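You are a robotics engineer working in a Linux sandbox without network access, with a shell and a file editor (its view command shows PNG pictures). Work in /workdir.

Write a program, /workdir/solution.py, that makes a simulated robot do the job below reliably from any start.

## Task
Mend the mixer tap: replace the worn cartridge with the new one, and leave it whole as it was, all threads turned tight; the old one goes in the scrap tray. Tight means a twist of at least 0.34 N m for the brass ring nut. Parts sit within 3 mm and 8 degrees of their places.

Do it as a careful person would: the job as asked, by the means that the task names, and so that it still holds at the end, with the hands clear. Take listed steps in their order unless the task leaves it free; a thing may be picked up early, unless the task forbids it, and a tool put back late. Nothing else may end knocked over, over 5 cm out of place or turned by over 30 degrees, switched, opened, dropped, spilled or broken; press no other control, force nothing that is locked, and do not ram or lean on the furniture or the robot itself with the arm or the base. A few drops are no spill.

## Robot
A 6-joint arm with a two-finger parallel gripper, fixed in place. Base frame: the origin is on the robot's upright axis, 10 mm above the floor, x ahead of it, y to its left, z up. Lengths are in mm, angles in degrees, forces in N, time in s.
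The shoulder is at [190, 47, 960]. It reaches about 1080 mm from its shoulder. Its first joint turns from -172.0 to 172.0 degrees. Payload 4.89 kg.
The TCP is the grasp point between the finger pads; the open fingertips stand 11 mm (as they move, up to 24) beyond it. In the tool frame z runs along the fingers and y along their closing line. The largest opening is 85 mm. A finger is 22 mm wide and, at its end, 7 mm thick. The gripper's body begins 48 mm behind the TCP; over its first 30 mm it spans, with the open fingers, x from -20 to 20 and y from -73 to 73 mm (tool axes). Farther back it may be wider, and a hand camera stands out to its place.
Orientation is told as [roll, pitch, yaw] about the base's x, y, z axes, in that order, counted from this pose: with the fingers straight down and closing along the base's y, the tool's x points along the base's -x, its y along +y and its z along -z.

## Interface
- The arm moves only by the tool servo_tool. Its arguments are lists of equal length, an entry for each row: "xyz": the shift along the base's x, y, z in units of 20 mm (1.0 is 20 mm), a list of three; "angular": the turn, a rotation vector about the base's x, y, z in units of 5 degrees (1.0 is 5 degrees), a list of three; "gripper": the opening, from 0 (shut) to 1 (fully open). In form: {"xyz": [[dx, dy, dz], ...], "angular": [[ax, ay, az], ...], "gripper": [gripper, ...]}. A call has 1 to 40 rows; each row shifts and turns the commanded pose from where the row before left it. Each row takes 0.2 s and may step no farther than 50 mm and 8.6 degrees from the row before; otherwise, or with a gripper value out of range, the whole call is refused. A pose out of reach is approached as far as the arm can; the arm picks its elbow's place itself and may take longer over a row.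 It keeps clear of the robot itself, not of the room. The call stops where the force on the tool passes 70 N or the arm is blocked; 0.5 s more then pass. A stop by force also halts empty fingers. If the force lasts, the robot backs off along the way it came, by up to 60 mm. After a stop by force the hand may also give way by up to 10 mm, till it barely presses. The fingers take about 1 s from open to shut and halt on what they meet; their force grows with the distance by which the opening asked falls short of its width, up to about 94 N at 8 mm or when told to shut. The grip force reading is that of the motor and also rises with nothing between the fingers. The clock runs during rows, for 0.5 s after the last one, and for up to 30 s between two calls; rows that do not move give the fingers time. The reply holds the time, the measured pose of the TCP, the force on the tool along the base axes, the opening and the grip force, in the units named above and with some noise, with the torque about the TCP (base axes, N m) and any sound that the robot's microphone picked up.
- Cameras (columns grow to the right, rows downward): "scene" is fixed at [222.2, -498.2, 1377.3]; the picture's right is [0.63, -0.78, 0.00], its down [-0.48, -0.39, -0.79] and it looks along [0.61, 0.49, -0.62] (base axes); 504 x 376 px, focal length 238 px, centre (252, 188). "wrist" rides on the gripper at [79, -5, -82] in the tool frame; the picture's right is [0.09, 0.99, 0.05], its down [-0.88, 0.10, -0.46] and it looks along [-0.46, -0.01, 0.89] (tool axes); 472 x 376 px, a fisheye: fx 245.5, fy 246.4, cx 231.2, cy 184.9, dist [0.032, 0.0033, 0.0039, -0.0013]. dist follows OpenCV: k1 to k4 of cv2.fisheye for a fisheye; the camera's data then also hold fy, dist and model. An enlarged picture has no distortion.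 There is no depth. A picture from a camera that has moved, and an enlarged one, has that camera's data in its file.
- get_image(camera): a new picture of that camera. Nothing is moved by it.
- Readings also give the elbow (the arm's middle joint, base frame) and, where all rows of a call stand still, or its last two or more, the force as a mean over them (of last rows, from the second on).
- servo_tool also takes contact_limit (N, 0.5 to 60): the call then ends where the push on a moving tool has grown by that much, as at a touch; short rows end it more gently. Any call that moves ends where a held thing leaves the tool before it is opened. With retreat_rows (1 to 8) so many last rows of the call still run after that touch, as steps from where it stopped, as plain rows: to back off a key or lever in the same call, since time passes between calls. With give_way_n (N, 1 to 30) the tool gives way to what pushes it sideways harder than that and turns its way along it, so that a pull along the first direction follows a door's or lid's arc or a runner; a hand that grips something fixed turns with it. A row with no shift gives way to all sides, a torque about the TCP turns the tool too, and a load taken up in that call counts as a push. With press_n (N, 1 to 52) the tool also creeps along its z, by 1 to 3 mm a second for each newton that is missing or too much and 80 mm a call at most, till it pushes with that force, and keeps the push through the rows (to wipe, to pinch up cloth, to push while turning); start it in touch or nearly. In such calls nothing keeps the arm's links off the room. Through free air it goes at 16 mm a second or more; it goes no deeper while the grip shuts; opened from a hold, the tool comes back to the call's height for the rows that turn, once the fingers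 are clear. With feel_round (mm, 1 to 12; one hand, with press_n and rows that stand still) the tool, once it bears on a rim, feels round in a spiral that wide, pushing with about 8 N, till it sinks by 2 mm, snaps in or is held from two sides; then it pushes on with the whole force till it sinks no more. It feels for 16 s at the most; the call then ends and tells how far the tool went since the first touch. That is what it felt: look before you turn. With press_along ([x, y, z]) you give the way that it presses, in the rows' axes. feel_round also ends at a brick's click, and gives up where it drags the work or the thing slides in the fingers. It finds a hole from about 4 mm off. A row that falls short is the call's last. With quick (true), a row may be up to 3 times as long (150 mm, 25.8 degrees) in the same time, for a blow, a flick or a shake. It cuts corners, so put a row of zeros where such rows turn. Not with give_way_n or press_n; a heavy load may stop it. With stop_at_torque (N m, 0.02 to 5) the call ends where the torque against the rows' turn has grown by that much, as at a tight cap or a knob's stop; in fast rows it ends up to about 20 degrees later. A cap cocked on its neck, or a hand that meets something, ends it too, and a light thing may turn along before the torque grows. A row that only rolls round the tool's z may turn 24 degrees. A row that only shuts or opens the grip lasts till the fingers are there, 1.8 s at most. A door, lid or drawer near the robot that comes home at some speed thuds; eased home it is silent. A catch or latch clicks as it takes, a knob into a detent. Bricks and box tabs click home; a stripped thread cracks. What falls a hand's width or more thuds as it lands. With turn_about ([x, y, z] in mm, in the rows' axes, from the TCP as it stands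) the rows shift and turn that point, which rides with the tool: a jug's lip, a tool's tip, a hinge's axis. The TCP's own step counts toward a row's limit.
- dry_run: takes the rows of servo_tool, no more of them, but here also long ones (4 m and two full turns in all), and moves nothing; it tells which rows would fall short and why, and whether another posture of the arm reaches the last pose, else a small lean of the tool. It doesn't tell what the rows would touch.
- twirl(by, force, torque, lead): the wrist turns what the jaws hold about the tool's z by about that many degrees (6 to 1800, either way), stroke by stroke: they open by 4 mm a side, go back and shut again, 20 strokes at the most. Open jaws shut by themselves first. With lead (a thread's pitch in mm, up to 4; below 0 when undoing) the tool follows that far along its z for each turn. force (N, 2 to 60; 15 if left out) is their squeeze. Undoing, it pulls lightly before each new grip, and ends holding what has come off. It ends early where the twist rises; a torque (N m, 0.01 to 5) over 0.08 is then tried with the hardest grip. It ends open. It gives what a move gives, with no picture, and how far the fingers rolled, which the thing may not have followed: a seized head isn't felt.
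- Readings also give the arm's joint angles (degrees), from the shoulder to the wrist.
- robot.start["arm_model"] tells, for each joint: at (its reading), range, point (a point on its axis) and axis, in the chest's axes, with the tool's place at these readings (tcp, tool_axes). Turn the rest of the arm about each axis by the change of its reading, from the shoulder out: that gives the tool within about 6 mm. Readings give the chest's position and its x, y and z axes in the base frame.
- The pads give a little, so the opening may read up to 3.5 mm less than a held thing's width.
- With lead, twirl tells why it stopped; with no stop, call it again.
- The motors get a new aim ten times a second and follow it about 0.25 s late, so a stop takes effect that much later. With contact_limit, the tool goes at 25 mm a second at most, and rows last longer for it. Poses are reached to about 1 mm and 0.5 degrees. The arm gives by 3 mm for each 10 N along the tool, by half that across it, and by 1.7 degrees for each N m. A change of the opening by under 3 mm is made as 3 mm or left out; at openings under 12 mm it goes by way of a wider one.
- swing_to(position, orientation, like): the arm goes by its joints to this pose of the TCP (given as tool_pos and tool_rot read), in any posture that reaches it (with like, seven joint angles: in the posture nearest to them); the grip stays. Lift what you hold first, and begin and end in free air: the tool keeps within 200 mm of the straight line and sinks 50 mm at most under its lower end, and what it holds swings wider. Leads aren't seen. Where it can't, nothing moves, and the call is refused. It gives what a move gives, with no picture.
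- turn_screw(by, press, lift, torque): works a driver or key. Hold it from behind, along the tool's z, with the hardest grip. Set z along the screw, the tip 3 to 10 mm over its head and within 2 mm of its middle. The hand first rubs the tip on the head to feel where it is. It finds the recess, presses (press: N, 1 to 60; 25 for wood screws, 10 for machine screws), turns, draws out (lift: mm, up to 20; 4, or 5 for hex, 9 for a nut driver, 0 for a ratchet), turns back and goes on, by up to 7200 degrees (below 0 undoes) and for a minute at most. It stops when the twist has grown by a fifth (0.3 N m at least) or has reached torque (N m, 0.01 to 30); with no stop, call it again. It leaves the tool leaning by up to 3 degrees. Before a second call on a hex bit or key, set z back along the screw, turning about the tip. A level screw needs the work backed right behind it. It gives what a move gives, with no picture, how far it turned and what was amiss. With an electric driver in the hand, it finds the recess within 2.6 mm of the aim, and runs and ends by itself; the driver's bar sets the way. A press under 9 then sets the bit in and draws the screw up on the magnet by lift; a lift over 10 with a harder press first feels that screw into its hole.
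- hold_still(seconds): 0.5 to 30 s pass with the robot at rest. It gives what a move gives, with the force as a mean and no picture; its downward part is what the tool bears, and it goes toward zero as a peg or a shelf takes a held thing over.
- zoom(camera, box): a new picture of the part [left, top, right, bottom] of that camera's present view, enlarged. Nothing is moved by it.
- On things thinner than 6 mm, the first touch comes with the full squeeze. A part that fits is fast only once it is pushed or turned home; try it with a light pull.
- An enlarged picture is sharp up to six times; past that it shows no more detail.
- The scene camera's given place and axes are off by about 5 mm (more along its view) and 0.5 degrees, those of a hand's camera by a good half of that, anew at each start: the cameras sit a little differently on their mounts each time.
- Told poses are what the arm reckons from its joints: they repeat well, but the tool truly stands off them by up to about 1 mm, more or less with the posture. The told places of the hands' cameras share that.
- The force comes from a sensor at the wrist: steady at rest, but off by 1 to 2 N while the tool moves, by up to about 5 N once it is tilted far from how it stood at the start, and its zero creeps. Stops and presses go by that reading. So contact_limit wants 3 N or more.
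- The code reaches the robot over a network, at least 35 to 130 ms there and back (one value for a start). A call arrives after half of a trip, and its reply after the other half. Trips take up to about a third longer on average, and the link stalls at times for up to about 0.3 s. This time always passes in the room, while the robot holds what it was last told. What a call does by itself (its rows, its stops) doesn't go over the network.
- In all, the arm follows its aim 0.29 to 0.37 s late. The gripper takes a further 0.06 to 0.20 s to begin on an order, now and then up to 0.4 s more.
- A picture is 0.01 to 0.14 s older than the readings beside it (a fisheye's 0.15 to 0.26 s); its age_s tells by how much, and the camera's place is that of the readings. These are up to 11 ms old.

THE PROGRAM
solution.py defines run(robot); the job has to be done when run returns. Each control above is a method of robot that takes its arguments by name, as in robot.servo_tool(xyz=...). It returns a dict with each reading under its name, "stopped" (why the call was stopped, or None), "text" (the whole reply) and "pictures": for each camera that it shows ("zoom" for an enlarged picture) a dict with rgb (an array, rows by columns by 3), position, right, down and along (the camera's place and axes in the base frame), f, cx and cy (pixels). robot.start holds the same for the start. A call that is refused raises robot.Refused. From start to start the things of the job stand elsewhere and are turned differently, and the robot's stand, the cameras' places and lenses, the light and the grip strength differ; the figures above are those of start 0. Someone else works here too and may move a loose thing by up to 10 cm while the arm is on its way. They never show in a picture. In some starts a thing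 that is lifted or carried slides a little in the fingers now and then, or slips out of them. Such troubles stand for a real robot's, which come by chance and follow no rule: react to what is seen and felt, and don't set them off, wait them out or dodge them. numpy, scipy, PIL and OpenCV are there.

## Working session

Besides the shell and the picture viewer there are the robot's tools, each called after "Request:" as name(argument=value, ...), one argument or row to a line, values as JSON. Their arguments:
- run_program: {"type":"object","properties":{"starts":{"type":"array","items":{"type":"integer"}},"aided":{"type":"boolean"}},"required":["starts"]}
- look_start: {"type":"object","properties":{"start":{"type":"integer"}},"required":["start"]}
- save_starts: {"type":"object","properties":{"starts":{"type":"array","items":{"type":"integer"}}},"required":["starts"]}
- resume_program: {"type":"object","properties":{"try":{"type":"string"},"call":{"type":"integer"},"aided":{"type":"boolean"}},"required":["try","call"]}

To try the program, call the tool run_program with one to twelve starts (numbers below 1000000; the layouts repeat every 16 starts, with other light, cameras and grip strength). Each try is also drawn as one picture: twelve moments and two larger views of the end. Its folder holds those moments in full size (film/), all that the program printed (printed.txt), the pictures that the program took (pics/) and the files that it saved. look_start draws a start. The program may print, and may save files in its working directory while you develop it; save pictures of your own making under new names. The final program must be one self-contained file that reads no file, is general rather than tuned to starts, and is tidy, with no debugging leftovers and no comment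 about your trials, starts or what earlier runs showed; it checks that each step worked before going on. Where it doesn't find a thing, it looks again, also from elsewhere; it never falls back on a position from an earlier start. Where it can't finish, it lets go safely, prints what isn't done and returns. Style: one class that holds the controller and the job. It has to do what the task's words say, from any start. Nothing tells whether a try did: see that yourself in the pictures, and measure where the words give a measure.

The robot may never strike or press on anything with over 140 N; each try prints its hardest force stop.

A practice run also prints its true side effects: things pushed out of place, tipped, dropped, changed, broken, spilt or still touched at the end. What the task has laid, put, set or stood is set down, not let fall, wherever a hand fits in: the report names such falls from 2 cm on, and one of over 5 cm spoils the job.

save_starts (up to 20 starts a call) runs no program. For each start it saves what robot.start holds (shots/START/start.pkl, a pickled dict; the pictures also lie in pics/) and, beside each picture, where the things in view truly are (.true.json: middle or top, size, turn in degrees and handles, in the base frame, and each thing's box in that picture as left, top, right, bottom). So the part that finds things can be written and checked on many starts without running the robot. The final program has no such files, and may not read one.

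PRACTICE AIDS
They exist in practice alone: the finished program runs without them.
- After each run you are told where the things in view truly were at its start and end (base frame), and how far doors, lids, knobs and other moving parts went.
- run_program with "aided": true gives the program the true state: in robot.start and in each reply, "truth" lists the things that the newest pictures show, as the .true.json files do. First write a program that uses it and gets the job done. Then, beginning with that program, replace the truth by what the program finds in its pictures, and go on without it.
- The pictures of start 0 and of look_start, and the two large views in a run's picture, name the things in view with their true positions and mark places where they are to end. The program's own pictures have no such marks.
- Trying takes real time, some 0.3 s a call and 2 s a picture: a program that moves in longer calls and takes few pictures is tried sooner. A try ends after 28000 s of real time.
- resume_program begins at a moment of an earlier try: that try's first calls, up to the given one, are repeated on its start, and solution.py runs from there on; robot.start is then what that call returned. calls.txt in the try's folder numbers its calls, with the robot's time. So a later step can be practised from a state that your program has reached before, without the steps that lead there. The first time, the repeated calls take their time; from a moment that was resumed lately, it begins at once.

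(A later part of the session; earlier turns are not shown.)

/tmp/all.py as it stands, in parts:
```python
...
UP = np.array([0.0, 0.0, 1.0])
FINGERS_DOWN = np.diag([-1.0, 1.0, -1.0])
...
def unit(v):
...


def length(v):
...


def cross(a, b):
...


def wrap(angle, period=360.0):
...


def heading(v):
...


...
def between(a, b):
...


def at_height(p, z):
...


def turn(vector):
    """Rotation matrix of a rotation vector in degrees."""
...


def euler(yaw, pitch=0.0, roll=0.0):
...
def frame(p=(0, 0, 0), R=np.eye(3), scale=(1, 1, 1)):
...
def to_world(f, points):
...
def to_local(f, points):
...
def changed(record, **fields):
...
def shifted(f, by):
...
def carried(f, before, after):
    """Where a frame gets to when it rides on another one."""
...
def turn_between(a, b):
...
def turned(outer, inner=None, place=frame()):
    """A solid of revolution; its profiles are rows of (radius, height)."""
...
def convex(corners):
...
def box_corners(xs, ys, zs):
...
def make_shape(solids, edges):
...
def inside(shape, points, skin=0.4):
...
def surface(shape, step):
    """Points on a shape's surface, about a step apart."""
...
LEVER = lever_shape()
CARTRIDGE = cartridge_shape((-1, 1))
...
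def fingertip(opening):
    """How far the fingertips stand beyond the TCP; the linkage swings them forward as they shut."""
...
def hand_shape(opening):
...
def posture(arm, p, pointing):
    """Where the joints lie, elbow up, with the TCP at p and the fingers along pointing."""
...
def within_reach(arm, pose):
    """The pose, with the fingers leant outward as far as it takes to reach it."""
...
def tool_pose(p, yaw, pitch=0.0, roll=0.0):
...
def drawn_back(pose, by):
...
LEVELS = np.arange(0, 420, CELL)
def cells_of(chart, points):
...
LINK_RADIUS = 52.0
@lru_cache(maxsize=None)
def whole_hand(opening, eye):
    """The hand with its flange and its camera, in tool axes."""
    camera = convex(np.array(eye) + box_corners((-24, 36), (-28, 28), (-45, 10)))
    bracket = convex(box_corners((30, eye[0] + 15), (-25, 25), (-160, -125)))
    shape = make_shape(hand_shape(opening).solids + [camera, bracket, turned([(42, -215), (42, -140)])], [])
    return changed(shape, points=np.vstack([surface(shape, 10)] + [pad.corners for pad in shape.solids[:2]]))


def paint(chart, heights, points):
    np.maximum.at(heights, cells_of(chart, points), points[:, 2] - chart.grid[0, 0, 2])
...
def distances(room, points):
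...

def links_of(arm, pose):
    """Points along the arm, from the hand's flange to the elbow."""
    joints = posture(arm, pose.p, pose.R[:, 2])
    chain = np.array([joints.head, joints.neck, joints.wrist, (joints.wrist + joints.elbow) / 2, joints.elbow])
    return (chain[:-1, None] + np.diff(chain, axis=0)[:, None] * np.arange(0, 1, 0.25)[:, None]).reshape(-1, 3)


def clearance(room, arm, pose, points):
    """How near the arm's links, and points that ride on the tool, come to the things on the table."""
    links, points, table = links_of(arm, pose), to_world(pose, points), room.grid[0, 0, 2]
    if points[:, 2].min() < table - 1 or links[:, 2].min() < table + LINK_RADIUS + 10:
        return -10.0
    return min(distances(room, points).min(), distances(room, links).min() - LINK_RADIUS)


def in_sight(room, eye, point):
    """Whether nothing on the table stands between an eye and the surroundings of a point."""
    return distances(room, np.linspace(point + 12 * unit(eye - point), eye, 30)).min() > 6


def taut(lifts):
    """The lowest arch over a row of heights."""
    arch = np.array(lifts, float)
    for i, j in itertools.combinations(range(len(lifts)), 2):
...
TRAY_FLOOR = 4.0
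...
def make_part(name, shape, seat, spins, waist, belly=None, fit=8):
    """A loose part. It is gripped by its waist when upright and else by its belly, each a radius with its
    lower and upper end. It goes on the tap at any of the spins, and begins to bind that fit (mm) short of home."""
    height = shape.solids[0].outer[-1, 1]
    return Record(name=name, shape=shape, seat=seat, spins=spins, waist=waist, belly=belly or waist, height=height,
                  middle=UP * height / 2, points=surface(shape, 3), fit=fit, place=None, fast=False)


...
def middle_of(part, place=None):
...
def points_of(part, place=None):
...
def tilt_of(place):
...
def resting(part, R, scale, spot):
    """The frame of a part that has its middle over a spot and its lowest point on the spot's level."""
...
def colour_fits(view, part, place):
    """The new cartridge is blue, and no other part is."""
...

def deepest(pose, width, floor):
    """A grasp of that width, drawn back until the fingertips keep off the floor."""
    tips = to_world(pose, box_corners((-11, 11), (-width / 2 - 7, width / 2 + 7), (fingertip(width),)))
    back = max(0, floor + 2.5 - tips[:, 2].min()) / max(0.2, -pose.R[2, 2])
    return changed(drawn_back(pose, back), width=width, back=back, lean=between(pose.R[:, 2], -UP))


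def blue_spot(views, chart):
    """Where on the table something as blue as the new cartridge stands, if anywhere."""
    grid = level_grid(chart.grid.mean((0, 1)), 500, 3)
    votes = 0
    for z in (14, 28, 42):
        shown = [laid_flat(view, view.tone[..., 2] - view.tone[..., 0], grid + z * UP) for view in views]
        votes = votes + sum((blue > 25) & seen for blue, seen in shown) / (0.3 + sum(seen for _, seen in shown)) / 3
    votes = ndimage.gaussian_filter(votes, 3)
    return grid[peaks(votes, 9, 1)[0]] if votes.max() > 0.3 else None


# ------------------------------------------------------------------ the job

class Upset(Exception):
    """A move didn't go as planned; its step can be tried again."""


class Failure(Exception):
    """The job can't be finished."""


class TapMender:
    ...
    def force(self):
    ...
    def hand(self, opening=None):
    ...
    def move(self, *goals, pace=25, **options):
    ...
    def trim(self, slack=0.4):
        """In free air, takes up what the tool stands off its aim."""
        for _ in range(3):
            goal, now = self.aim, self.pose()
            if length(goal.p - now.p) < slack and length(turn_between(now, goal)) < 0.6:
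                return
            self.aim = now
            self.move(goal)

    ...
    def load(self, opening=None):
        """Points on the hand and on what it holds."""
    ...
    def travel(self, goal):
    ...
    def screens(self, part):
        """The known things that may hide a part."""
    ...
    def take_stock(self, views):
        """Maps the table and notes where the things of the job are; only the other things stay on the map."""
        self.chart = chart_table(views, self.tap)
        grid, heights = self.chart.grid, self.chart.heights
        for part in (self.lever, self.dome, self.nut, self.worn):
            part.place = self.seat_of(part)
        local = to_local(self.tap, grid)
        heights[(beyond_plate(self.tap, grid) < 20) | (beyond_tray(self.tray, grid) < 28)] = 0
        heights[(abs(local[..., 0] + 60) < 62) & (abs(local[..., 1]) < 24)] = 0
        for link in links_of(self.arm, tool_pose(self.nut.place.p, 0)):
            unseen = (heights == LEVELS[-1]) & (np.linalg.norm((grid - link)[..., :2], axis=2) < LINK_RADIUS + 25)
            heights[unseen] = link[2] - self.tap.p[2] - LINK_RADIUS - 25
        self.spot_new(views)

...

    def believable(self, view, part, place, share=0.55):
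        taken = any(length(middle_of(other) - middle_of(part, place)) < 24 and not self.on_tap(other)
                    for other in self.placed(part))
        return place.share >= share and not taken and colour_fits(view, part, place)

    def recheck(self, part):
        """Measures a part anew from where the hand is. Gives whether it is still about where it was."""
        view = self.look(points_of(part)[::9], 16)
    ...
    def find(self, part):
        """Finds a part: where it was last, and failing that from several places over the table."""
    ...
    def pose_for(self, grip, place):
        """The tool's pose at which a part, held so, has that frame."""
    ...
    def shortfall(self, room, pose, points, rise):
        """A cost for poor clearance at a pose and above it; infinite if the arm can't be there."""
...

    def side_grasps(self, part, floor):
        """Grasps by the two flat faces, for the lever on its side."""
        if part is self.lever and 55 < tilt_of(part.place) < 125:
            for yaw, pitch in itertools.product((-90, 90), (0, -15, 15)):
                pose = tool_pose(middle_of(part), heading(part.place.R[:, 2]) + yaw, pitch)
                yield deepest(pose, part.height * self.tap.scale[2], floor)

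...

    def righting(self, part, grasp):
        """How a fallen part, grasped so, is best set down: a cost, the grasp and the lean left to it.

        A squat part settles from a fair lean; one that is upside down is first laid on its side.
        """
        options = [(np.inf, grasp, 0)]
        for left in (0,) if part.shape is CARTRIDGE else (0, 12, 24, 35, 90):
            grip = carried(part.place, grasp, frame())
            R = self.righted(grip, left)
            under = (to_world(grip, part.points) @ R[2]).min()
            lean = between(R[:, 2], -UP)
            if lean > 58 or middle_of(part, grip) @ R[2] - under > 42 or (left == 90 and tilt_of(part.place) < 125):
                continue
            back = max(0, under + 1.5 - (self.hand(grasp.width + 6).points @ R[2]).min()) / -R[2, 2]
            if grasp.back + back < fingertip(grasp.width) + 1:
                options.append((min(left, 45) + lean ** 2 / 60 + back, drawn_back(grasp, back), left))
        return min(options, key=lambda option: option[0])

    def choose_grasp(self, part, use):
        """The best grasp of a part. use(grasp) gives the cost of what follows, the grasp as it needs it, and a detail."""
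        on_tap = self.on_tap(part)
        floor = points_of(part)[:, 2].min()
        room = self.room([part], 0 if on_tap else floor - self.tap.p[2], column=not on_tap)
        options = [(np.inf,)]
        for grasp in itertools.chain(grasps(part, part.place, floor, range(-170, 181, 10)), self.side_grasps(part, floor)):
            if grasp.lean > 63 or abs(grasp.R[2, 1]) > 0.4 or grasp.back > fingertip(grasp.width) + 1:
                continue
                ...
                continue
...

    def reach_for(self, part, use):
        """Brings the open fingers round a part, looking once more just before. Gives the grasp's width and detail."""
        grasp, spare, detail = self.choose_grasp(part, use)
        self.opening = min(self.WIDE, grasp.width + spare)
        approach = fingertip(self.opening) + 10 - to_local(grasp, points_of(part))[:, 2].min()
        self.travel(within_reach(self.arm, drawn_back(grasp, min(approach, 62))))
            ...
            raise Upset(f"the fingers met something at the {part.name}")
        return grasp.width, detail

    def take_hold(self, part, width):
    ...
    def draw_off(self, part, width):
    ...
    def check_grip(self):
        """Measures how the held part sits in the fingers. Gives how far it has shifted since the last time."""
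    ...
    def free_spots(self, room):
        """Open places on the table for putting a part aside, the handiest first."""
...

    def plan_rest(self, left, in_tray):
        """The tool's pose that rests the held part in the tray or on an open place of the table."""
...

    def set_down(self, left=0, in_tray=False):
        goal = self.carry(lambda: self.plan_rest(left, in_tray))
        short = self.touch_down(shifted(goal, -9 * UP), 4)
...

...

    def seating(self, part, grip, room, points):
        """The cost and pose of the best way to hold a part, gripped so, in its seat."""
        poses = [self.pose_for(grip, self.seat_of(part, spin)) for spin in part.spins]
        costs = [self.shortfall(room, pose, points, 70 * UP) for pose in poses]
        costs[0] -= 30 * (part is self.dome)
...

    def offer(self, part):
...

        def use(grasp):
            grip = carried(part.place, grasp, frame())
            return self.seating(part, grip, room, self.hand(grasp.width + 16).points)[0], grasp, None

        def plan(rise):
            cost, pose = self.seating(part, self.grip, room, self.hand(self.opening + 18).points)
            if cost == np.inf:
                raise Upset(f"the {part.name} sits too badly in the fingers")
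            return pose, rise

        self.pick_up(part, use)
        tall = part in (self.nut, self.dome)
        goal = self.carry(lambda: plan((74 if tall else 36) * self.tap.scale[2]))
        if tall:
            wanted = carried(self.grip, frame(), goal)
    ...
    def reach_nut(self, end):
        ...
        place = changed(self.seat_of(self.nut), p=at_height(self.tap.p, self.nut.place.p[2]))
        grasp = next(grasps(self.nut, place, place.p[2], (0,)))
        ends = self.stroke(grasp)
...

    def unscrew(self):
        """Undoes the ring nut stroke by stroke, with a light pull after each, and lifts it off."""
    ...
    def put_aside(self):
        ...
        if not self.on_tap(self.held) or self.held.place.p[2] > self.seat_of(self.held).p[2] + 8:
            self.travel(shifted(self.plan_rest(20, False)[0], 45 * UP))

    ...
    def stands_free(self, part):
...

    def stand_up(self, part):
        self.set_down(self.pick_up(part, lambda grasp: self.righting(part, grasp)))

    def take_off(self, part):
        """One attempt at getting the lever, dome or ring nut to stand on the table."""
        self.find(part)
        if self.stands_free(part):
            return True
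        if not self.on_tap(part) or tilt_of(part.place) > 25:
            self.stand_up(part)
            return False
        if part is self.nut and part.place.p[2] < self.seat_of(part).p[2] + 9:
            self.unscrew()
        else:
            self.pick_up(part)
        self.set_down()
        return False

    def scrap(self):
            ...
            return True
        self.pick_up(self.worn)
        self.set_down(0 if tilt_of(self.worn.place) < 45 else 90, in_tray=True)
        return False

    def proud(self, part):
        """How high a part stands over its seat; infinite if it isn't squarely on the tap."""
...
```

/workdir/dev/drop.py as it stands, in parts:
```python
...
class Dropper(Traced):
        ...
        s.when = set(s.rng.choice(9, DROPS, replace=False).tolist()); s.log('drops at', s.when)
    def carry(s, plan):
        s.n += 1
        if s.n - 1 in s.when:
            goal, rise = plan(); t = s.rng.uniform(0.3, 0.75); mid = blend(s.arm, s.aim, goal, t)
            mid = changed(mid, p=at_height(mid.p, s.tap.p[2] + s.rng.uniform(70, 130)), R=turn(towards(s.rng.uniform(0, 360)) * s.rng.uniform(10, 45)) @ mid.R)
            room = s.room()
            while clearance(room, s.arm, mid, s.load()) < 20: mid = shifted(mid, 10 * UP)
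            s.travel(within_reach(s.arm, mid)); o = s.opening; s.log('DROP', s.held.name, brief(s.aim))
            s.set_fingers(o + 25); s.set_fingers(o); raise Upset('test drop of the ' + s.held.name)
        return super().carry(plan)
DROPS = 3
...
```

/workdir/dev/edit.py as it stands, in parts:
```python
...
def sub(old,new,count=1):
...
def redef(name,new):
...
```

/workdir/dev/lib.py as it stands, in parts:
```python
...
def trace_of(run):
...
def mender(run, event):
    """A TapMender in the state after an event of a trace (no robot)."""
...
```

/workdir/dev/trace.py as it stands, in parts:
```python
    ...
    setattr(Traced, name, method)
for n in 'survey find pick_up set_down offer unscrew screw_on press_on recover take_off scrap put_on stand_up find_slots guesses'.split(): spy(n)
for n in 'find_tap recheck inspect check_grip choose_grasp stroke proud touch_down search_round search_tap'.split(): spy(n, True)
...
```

View /tmp/a.png

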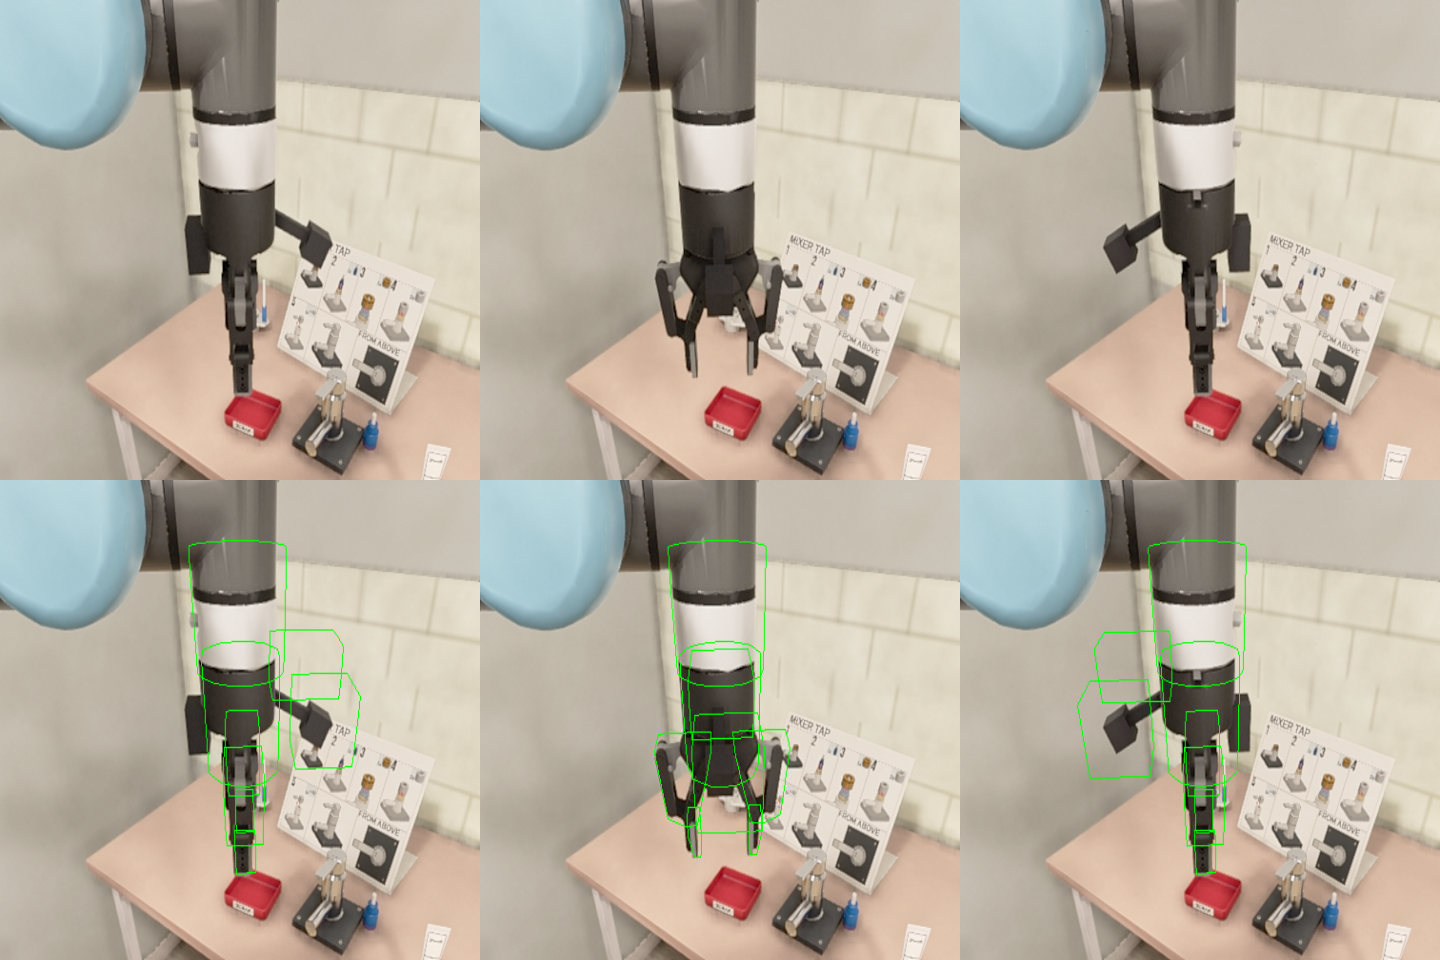

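```bash
cd /workdir && cat > /tmp/e.py <<'E'
exec(open('/workdir/dev/edit.py').read())
redef('whole_hand','''
def whole_hand(opening, eye):
    """The hand with its flange, its camera and the socket on its back, in tool axes."""
    camera = np.vstack([eye + box_corners((-19, 25), (-20, 20), (-37, 7)), box_corners((30,), (-10, 10), (-128, -98))])
    socket = box_corners((-55, -30), (-24, 24), (-132, -79))
    shape = make_shape(hand_shape(opening).solids + [convex(camera), convex(socket), turned([(43, -215), (43, -140)])], [])
    points = np.vstack([surface(shape, 10)] + [solid.corners for solid in shape.solids[:-1]])
    return changed(shape, points=points, hull=points[ConvexHull(points).vertices])
''')
sub('''        for link in links_of(self.arm, tool_pose(self.nut.place.p, 0)):
            unseen = (heights == LEVELS[-1]) & (np.linalg.norm((grid - link)[..., :2], axis=2) < LINK_RADIUS + 25)
            heights[unseen] = link[2] - self.tap.p[2] - LINK_RADIUS - 25
''','')
redef('links_of','')
redef('clearance','''
def clearance(room, arm, pose, points):
    """How near the arm's links, and points that ride on the tool, come to the things on the table.

    The map only bounds heights from above, so a link that meets it high up counts as close, not as blocked.
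    """
    joints = posture(arm, pose.p, pose.R[:, 2])
    chain = np.array([joints.head, joints.neck, joints.wrist, (joints.wrist + joints.elbow) / 2, joints.elbow])
    links = np.vstack([chain[:-1] + t * np.diff(chain, axis=0) for t in (0, 0.25, 0.5, 0.75)])
    points, table = to_world(pose, points), room.grid[0, 0, 2]
    headroom = links[:, 2] - LINK_RADIUS - table
    if points[:, 2].min() < table - 1 or headroom.min() < 10:
        return -10.0
    gaps = np.maximum(distances(room, links) - LINK_RADIUS, np.where(headroom > 215, 13, -10))
    return min(distances(room, points).min(), gaps.min())
''')
redef('grasps','''
def grasps(part, place, pitches=range(-170, 181, 10)):
    """Poses in which the fingers close across a part's axis or, if it is squat and on its side, along it."""
    upright, floor = tilt_of(place) < 35, points_of(part, place)[:, 2].min()
    first = 0 if upright else heading(cross(place.R[:, 2], UP) @ place.R) - 90
    for radius, low, high in [part.waist] if upright else {part.belly, part.waist}:
        centre = to_world(place, UP * (low + high) / 2)
        if upright and low:
            floor = to_world(place, UP * low)[2] - 1
        for spin, pitch in itertools.product(first + np.arange(0, 360, 15), pitches):
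            pose = frame(centre, place.R @ euler(spin, pitch) @ FINGERS_DOWN)
            if pose.R[2, 2] < -0.45 and abs(pose.R[2, 1]) < 0.4:
                over_arm = part.shape is LEVER and abs(wrap(spin, 180)) > 32
                if not over_arm or tilt_of(place) > 150:
                    yield deepest(pose, 2 * radius * place.scale[0], floor + 15 * over_arm * place.scale[2])
    if part.shape is not CARTRIDGE and 55 < tilt_of(place) < 125:
        for yaw, pitch in itertools.product((-90, 90), (0, -15, 15)):
            pose = tool_pose(middle_of(part, place) + 10 * UP, heading(place.R[:, 2]) + yaw, pitch)
            yield deepest(pose, part.height * place.scale[2], floor)
''')
redef('deepest','''
def deepest(pose, width, floor):
    """A grasp of that width, drawn back until the fingertips keep off the floor. It costs the more, the more it leans."""
    tips = to_world(pose, box_corners((-11, 11), (-width / 2 - 7, width / 2 + 7), (fingertip(width),)))
    back, lean = max(0, floor + 2.5 - tips[:, 2].min()) / -pose.R[2, 2], between(pose.R[:, 2], -UP)
    cost = lean + lean ** 2 / 60 + 60 * abs(pose.R[2, 1]) if back < fingertip(width) + 1 else np.inf
    return changed(drawn_back(pose, back), width=width, cost=cost)


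UPS = np.array([tool_pose(UP, 0, pitch, roll).R[2] for pitch in range(-60, 61, 3) for roll in range(-56, 57, 7)])


def ways_to_rest(part, grip, hand):
    """For each stance in which a part, held so, can be left on a level top: a cost, the stance and the tool's turn.

    The stances are 0 upright, 1 on its side, 2 upside down and 3 anyhow. A squat part settles from a fair lean.
    """
    ups = np.vstack([UPS, grip.R[:, 2]])
    tilts, leans = (np.degrees(np.arccos(np.clip(ups @ axis, -1, 1))) for axis in (grip.R[:, 2], -UP))
    falls = np.maximum(0, 1 + (to_world(grip, part.hull) @ ups.T).min(0) - (hand.hull @ ups.T).min(0))
    effort = np.where((leans < 61) & (falls < 15), leans ** 2 / 60 + 8 * falls, np.inf)
    sidelong = abs(tilts - 90) + 20 * (abs(ups @ grip.R[:, 0]) > 0.3) * (part.shape is LEVER)
    stances = ((tilts, 3 if part.shape is CARTRIDGE else 36), (sidelong, 9), (180 - tilts, 12), (0 * tilts, 1))
    costs = [np.where(off < most, effort + 2 * off + 450 * k, np.inf) for k, (off, most) in enumerate(stances)]
    best = [(cost.min(), k, ups[cost.argmin()]) for k, cost in enumerate(costs) if cost.min() < np.inf]
    return [(cost, k, FINGERS_DOWN @ turn(unit(cross(up, -UP)) * between(up, -UP))) for cost, k, up in best]
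''')
sub('''    height = shape.solids[0].outer[-1, 1]
    return Record(name=name, shape=shape, seat=seat, spins=spins, waist=waist, belly=belly or waist, height=height,
                  middle=UP * height / 2, points=surface(shape, 3), fit=fit, place=None, fast=False)''',
'''    height, points = shape.solids[0].outer[-1, 1], surface(shape, 3)
    return Record(name=name, shape=shape, seat=seat, spins=spins, waist=waist, belly=belly or waist, fit=fit,
                  height=height, middle=UP * height / 2, points=points, hull=points[ConvexHull(points).vertices],
                  place=None, fast=False)''')
for n in ('side_grasps','righted','righting','stand_up'): redef(n,'')
redef('choose_grasp','''
    def rest_cost(self, part, grip, opening):
        return min([np.inf] + [way[0] for way in ways_to_rest(part, grip, self.hand(opening))])

    def ranked_grasps(self, part, place, use):
        """The grasps of a part, the best first. use(part, grip, opening) gives the cost of what is to follow."""
        ranked = []
        for grasp in grasps(part, place):
            grip, opening = carried(place, grasp, frame()), grasp.width + 12
            if grasp.cost < np.inf and not inside(self.hand(opening), to_world(grip, part.points[::6])).any():
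                ranked.append(changed(grasp, cost=grasp.cost + use(part, grip, opening)))
        return sorted(ranked, key=lambda grasp: grasp.cost)

    def choose_grasp(self, part, use):
        """The best grasp of a part that there is room for, and the opening to come with."""
        on_tap = self.on_tap(part)
        room = self.room([part], 0 if on_tap else points_of(part)[:, 2].min() - self.tap.p[2], column=not on_tap)
        least, best = np.inf, None
        for grasp, (spare, narrow) in itertools.product(self.ranked_grasps(part, part.place, use), ((16, 0), (7, 25))):
            if grasp.cost < least:
                opening = min(self.WIDE, grasp.width + spare)
                cost = grasp.cost + narrow + self.shortfall(room, grasp, self.hand(opening).points, -45 * grasp.R[:, 2])
                if cost < least:
                    least, best = cost, (grasp, opening)
        if not best:
            raise Upset(f"there is no room to grasp the {part.name}")
        return best
''')
sub('''Gives the grasp's width and detail."""
        grasp, spare, detail = self.choose_grasp(part, use)
        self.opening = min(self.WIDE, grasp.width + spare)
''','''Gives the grasp's width."""
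        grasp, self.opening = self.choose_grasp(part, use)
''')
sub("        return grasp.width, detail\n","        return grasp.width\n")
redef('pick_up','''
    def pick_up(self, part, use):
        """Lifts a part from the table, or draws it off the tap."""
        on_tap = self.on_tap(part)
        width = self.reach_for(part, use)
        self.take_hold(part, width)
        if on_tap:
            self.draw_off(part, width)
        else:
            self.move(within_reach(self.arm, shifted(self.aim, 14 * UP)), pace=5)
        self.check_grip()
''')
redef('plan_rest','''
    def plan_rest(self, in_tray=False):
        """The tool's pose that rests the held part, as upright as can be, in the tray or on an open place.

        Where it can't be stood up at once, it is left so that there is room for the next grasp.
        """
        part, room, points = self.held, self.room(floor=TRAY_FLOOR), self.load(self.opening + 16)
        spots = [at_height(self.tray.p, self.tap.p[2] + TRAY_FLOOR)] if in_tray else self.free_spots(room)
        for _, stance, R in ways_to_rest(part, self.grip, self.hand(self.opening + 16)):
            lying = frame((0, 0, 0), R @ self.grip.R, self.tap.scale)
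            sequel = self.ranked_grasps(part, lying, self.rest_cost)[:1] if stance and not in_tray else []
            options = [(np.inf,)]
            for (rank, spot), yaw in itertools.product(enumerate(spots), range(0, 360, 15)):
                place = resting(part, euler(yaw) @ lying.R, self.tap.scale, spot)
                pose = self.pose_for(self.grip, place)
                pose = shifted(pose, max(0, spot[2] - to_world(pose, points)[:, 2].min()) * UP)
                cost = 8 * rank + self.shortfall(room, pose, points, 50 * UP) + length(turn_between(self.aim, pose)) / 10
                for grasp in sequel:
                    cost += min(300, self.shortfall(room, carried(grasp, lying, place), self.hand().points, 50 * UP))
                if in_tray or room.inset[cells_of(room, points_of(part, place))].min() > 12:
                    options.append((cost, len(options), pose))
            if min(options)[0] < np.inf:
                return min(options)[2]
        raise Upset(f"there is no room to set the {part.name} down")
''')
sub('''    def set_down(self, left=0, in_tray=False):
        goal = self.carry(lambda: self.plan_rest(left, in_tray))''','''    def set_down(self, in_tray=False):
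        goal = self.carry(lambda: self.plan_rest(in_tray), 40 if in_tray else 16)''')
redef('carry','''
    def carry(self, plan, rise):
        """Takes the held part to a rise over the pose that plan() gives, anew if it slides on the way. Gives that pose."""
        for _ in range(4):
            goal = plan()
            self.travel(shifted(goal, rise * UP))
            wanted = carried(self.grip, frame(), goal)
            if self.check_grip() < 4:
                goal = self.pose_for(self.grip, wanted)
                self.move(shifted(goal, rise * UP))
                self.trim()
                return goal
        raise Upset(f"the {self.held.name} keeps sliding in the fingers")
''')
sub("self.plan_rest(20, False)[0]","self.plan_rest()")
sub('''        def use(grasp):
            grip = carried(part.place, grasp, frame())
            return self.seating(part, grip, room, self.hand(grasp.width + 16).points)[0], grasp, None

        def plan(rise):
            cost, pose = self.seating(part, self.grip, room, self.hand(self.opening + 18).points)
            if cost == np.inf:
                raise Upset(f"the {part.name} sits too badly in the fingers")
            return pose, rise

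        self.pick_up(part, use)
        tall = part in (self.nut, self.dome)
        goal = self.carry(lambda: plan((74 if tall else 36) * self.tap.scale[2]))
''','''        def plan():
            cost, pose = self.seating(room, part, self.grip, self.opening + 16)
            if cost == np.inf:
                raise Upset(f"the {part.name} sits too badly in the fingers")
            return pose

        self.pick_up(part, lambda *hold: min(500, self.seating(room, *hold)[0]))
        tall = part is self.nut or part is self.dome
        goal = self.carry(plan, (74 if tall else 36) * self.tap.scale[2])
''')
sub("def seating(self, part, grip, room, points):","def seating(self, room, part, grip, opening):")
sub("self.shortfall(room, pose, points, 70 * UP)","self.shortfall(room, pose, self.hand(opening).points, 70 * UP)")
sub("next(grasps(self.nut, place, place.p[2], (0,)))","next(grasps(self.nut, place, (0,)))")
redef('take_off','''
    def take_off(self, part):
        """One attempt at getting the lever, dome or ring nut to stand on the table."""
        self.find(part)
        if self.stands_free(part):
            return True
        if part is self.nut and self.proud(part) < part.fit:
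            self.unscrew()
        else:
            self.pick_up(part, self.rest_cost)
        self.set_down()
        return False
''')
sub('''        self.pick_up(self.worn)
        self.set_down(0 if tilt_of(self.worn.place) < 45 else 90, in_tray=True)''','''        self.pick_up(self.worn, lambda *hold: 0)
        self.set_down(in_tray=True)''')
sub('''            self.stand_up(part)
''','''            self.pick_up(part, self.rest_cost)
            self.set_down()
''')
redef('believable','''
    def believable(self, view, part, place, share=0.55):
        """Whether a fit is close enough, of the right colour, and not inside anything else."""
        edges = to_world(place, part.shape.edges[:, :3])
        clash = any(inside(shape, to_local(other, edges), 3).mean() > 0.12 for shape, other in self.screens(part))
        return place.share >= share and not clash and colour_fits(view, part, place)
''')
sub('''            self.aim = now
            self.move(goal)''','''            if length(self.force()) > 10:
                raise Upset("the hand leans on something")
            self.aim = now
            self.move(goal)''')
sub(" put_on stand_up "," put_on ")
s=open('/workdir/dev/drop.py').read().replace('def carry(s, plan):','def carry(s, plan, rise):').replace('goal, rise = plan()','goal = plan()').replace('carry(plan)','carry(plan, rise)'); open('/workdir/dev/drop.py','w').write(s)
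E
python3 /tmp/e.py; cat > dev/t_regrasp.py <<'E'
exec(open('/workdir/dev/lib.py').read())
def settle(m,part):
    p=part.place; t=tilt_of(p); z=p.R[:,2]; goal=UP if t<45 else -UP if t>135 else unit(at_height(z,0))
    part.place=resting(part,turn(unit(cross(z,goal))*between(z,goal))@p.R,p.scale,at_height(middle_of(part),m.tap.p[2]))
def simulate(m,part):
    out=[]
    for k in range(6):
        if tilt_of(part.place)<8: return True,out
        t=time.time()
        try:
            g,o=m.choose_grasp(part,m.rest_cost); m.aim=g; m.opening=g.width-4.5; m.held=part; m.grip=carried(part.place,g,frame())
            pose=m.plan_rest()
        except Upset as u: m.held=None; return False,out+[str(u)]
        a=tilt_of(part.place); part.place=carried(m.grip,frame(),pose); m.held=None; m.aim=pose
        out.append(f"[{a:.0f}>{tilt_of(part.place):.0f} w{g.width:.0f} lean {180-tilt_of(g):.0f}/{180-tilt_of(pose):.0f} fall {points_of(part)[:,2].min()-m.tap.p[2]:.0f} {time.time()-t:.0f}s]"); settle(m,part)
    return False,out
if __name__=='__main__':
  for s in (0,1,2,4,5,7,8,9,10,15):
    d=trace_of(f'022_start{s}'); k=[i for i,e in enumerate(d.events) if e['kind']=='inspect' and e['result']][-1]
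    m,d=mender(f'022_start{s}',k); part=next(p for p in m.parts if p.name==d.events[k]['part']); ok,out=simulate(m,part); print(s,part.name,ok,*out)
E
python3 dev/t_regrasp.py
```

```text
0 lever True [177>98 w44 lean 57/56 fall 10 1s] [90>34 w28 lean 0/56 fall 6 0s]
1 ring nut False there is no room to grasp the ring nut
2 ring nut True [90>34 w28 lean 0/56 fall 4 0s]
4 new cartridge True [90>0 w24 lean 30/60 fall 3 0s]
5 dome True [180>90 w48 lean 30/60 fall 0 1s] [90>12 w48 lean 30/48 fall 0 0s]
7 lever True [177>95 w43 lean 43/60 fall 1 1s] [90>36 w28 lean 15/57 fall 1 0s]
8 new cartridge True [90>91 w22 lean 10/9 fall 0 1s] [90>0 w32 lean 30/60 fall 0 0s]
9 lever True [177>99 w43 lean 42/54 fall 0 1s] [90>36 w27 lean 15/57 fall 0 0s]
10 dome True [180>92 w52 lean 40/48 fall 0 1s] [90>10 w52 lean 20/60 fall 0 0s]
15 new cartridge True [90>90 w25 lean 0/0 fall 0 1s] [90>0 w35 lean 30/60 fall 0 0s]
```

```bash
cd /workdir && ls && wc -l src/*.py dev/*.py && cat dev/build.sh && cat dev/sum.sh && cat dev/drop.py
```

```text
__pycache__
dev
pics
runs
shots
solution.py
src
start0
    99 src/10_geometry.py
   106 src/20_shapes.py
    76 src/22_parts.py
    80 src/25_arm.py
   210 src/30_views.py
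    83 src/35_tap.py
   113 src/40_table.py
   113 src/45_room.py
   167 src/50_find.py
   292 src/60_control.py
   265 src/70_handling.py
   255 src/80_job.py
   113 dev/a1.py
    73 dev/base.py
    44 dev/c1.py
    19 dev/drop.py
    21 dev/e1.py
    20 dev/e10.py
    16 dev/e11.py
    19 dev/e2.py
    24 dev/e3.py
    19 dev/e4.py
    17 dev/e5.py
    35 dev/e6.py
    23 dev/e7.py
    35 dev/e8.py
    41 dev/e9.py
    15 dev/edit.py
    54 dev/geo.py
    51 dev/geofit.py
    12 dev/hand.py
    57 dev/lib.py
    14 dev/mont.py
    20 dev/t_regrasp.py
    11 dev/t_tap.py
    73 dev/trace.py
  2685 total
#!/bin/bash
cd /workdir; cat src/[0-9]*.py "$@" > solution.py; python3 -m py_compile solution.py && wc -l solution.py
#!/bin/bash
for d in /workdir/runs/$1_start*; do echo "== ${d##*start}: $(sed -n '/PRINTED/,$p' $d/log.txt | tail -n +2 | sed -E 's/Trying again: //; s/in row [0-9]+: //' | cut -c1-46 | uniq -c | awk '{$1=$1; printf "%s; ", $0}')"; grep '= inspect' $d/log.txt | tail -1 | cut -c1-150; done


# ---- dev: the fingers open once in mid-carry for some parts, to practise picking fallen parts up
class Dropper(Traced):
    def __init__(s, robot):
        super().__init__(robot); s.rng = np.random.default_rng(int(robot.start['pictures']['wrist']['rgb'].sum())); s.n = 0
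        s.when = set(s.rng.choice(9, DROPS, replace=False).tolist()); s.log('drops at', s.when)
    def carry(s, plan, rise):
        s.n += 1
        if s.n - 1 in s.when:
            goal = plan(); t = s.rng.uniform(0.3, 0.75); mid = blend(s.arm, s.aim, goal, t)
            mid = changed(mid, p=at_height(mid.p, s.tap.p[2] + s.rng.uniform(70, 130)), R=turn(towards(s.rng.uniform(0, 360)) * s.rng.uniform(10, 45)) @ mid.R)
            room = s.room()
            while clearance(room, s.arm, mid, s.load()) < 20: mid = shifted(mid, 10 * UP)
            s.travel(within_reach(s.arm, mid)); o = s.opening; s.log('DROP', s.held.name, brief(s.aim))
            s.set_fingers(o + 25); s.set_fingers(o); raise Upset('test drop of the ' + s.held.name)
        return super().carry(plan, rise)
DROPS = 3
Traced = Dropper
```

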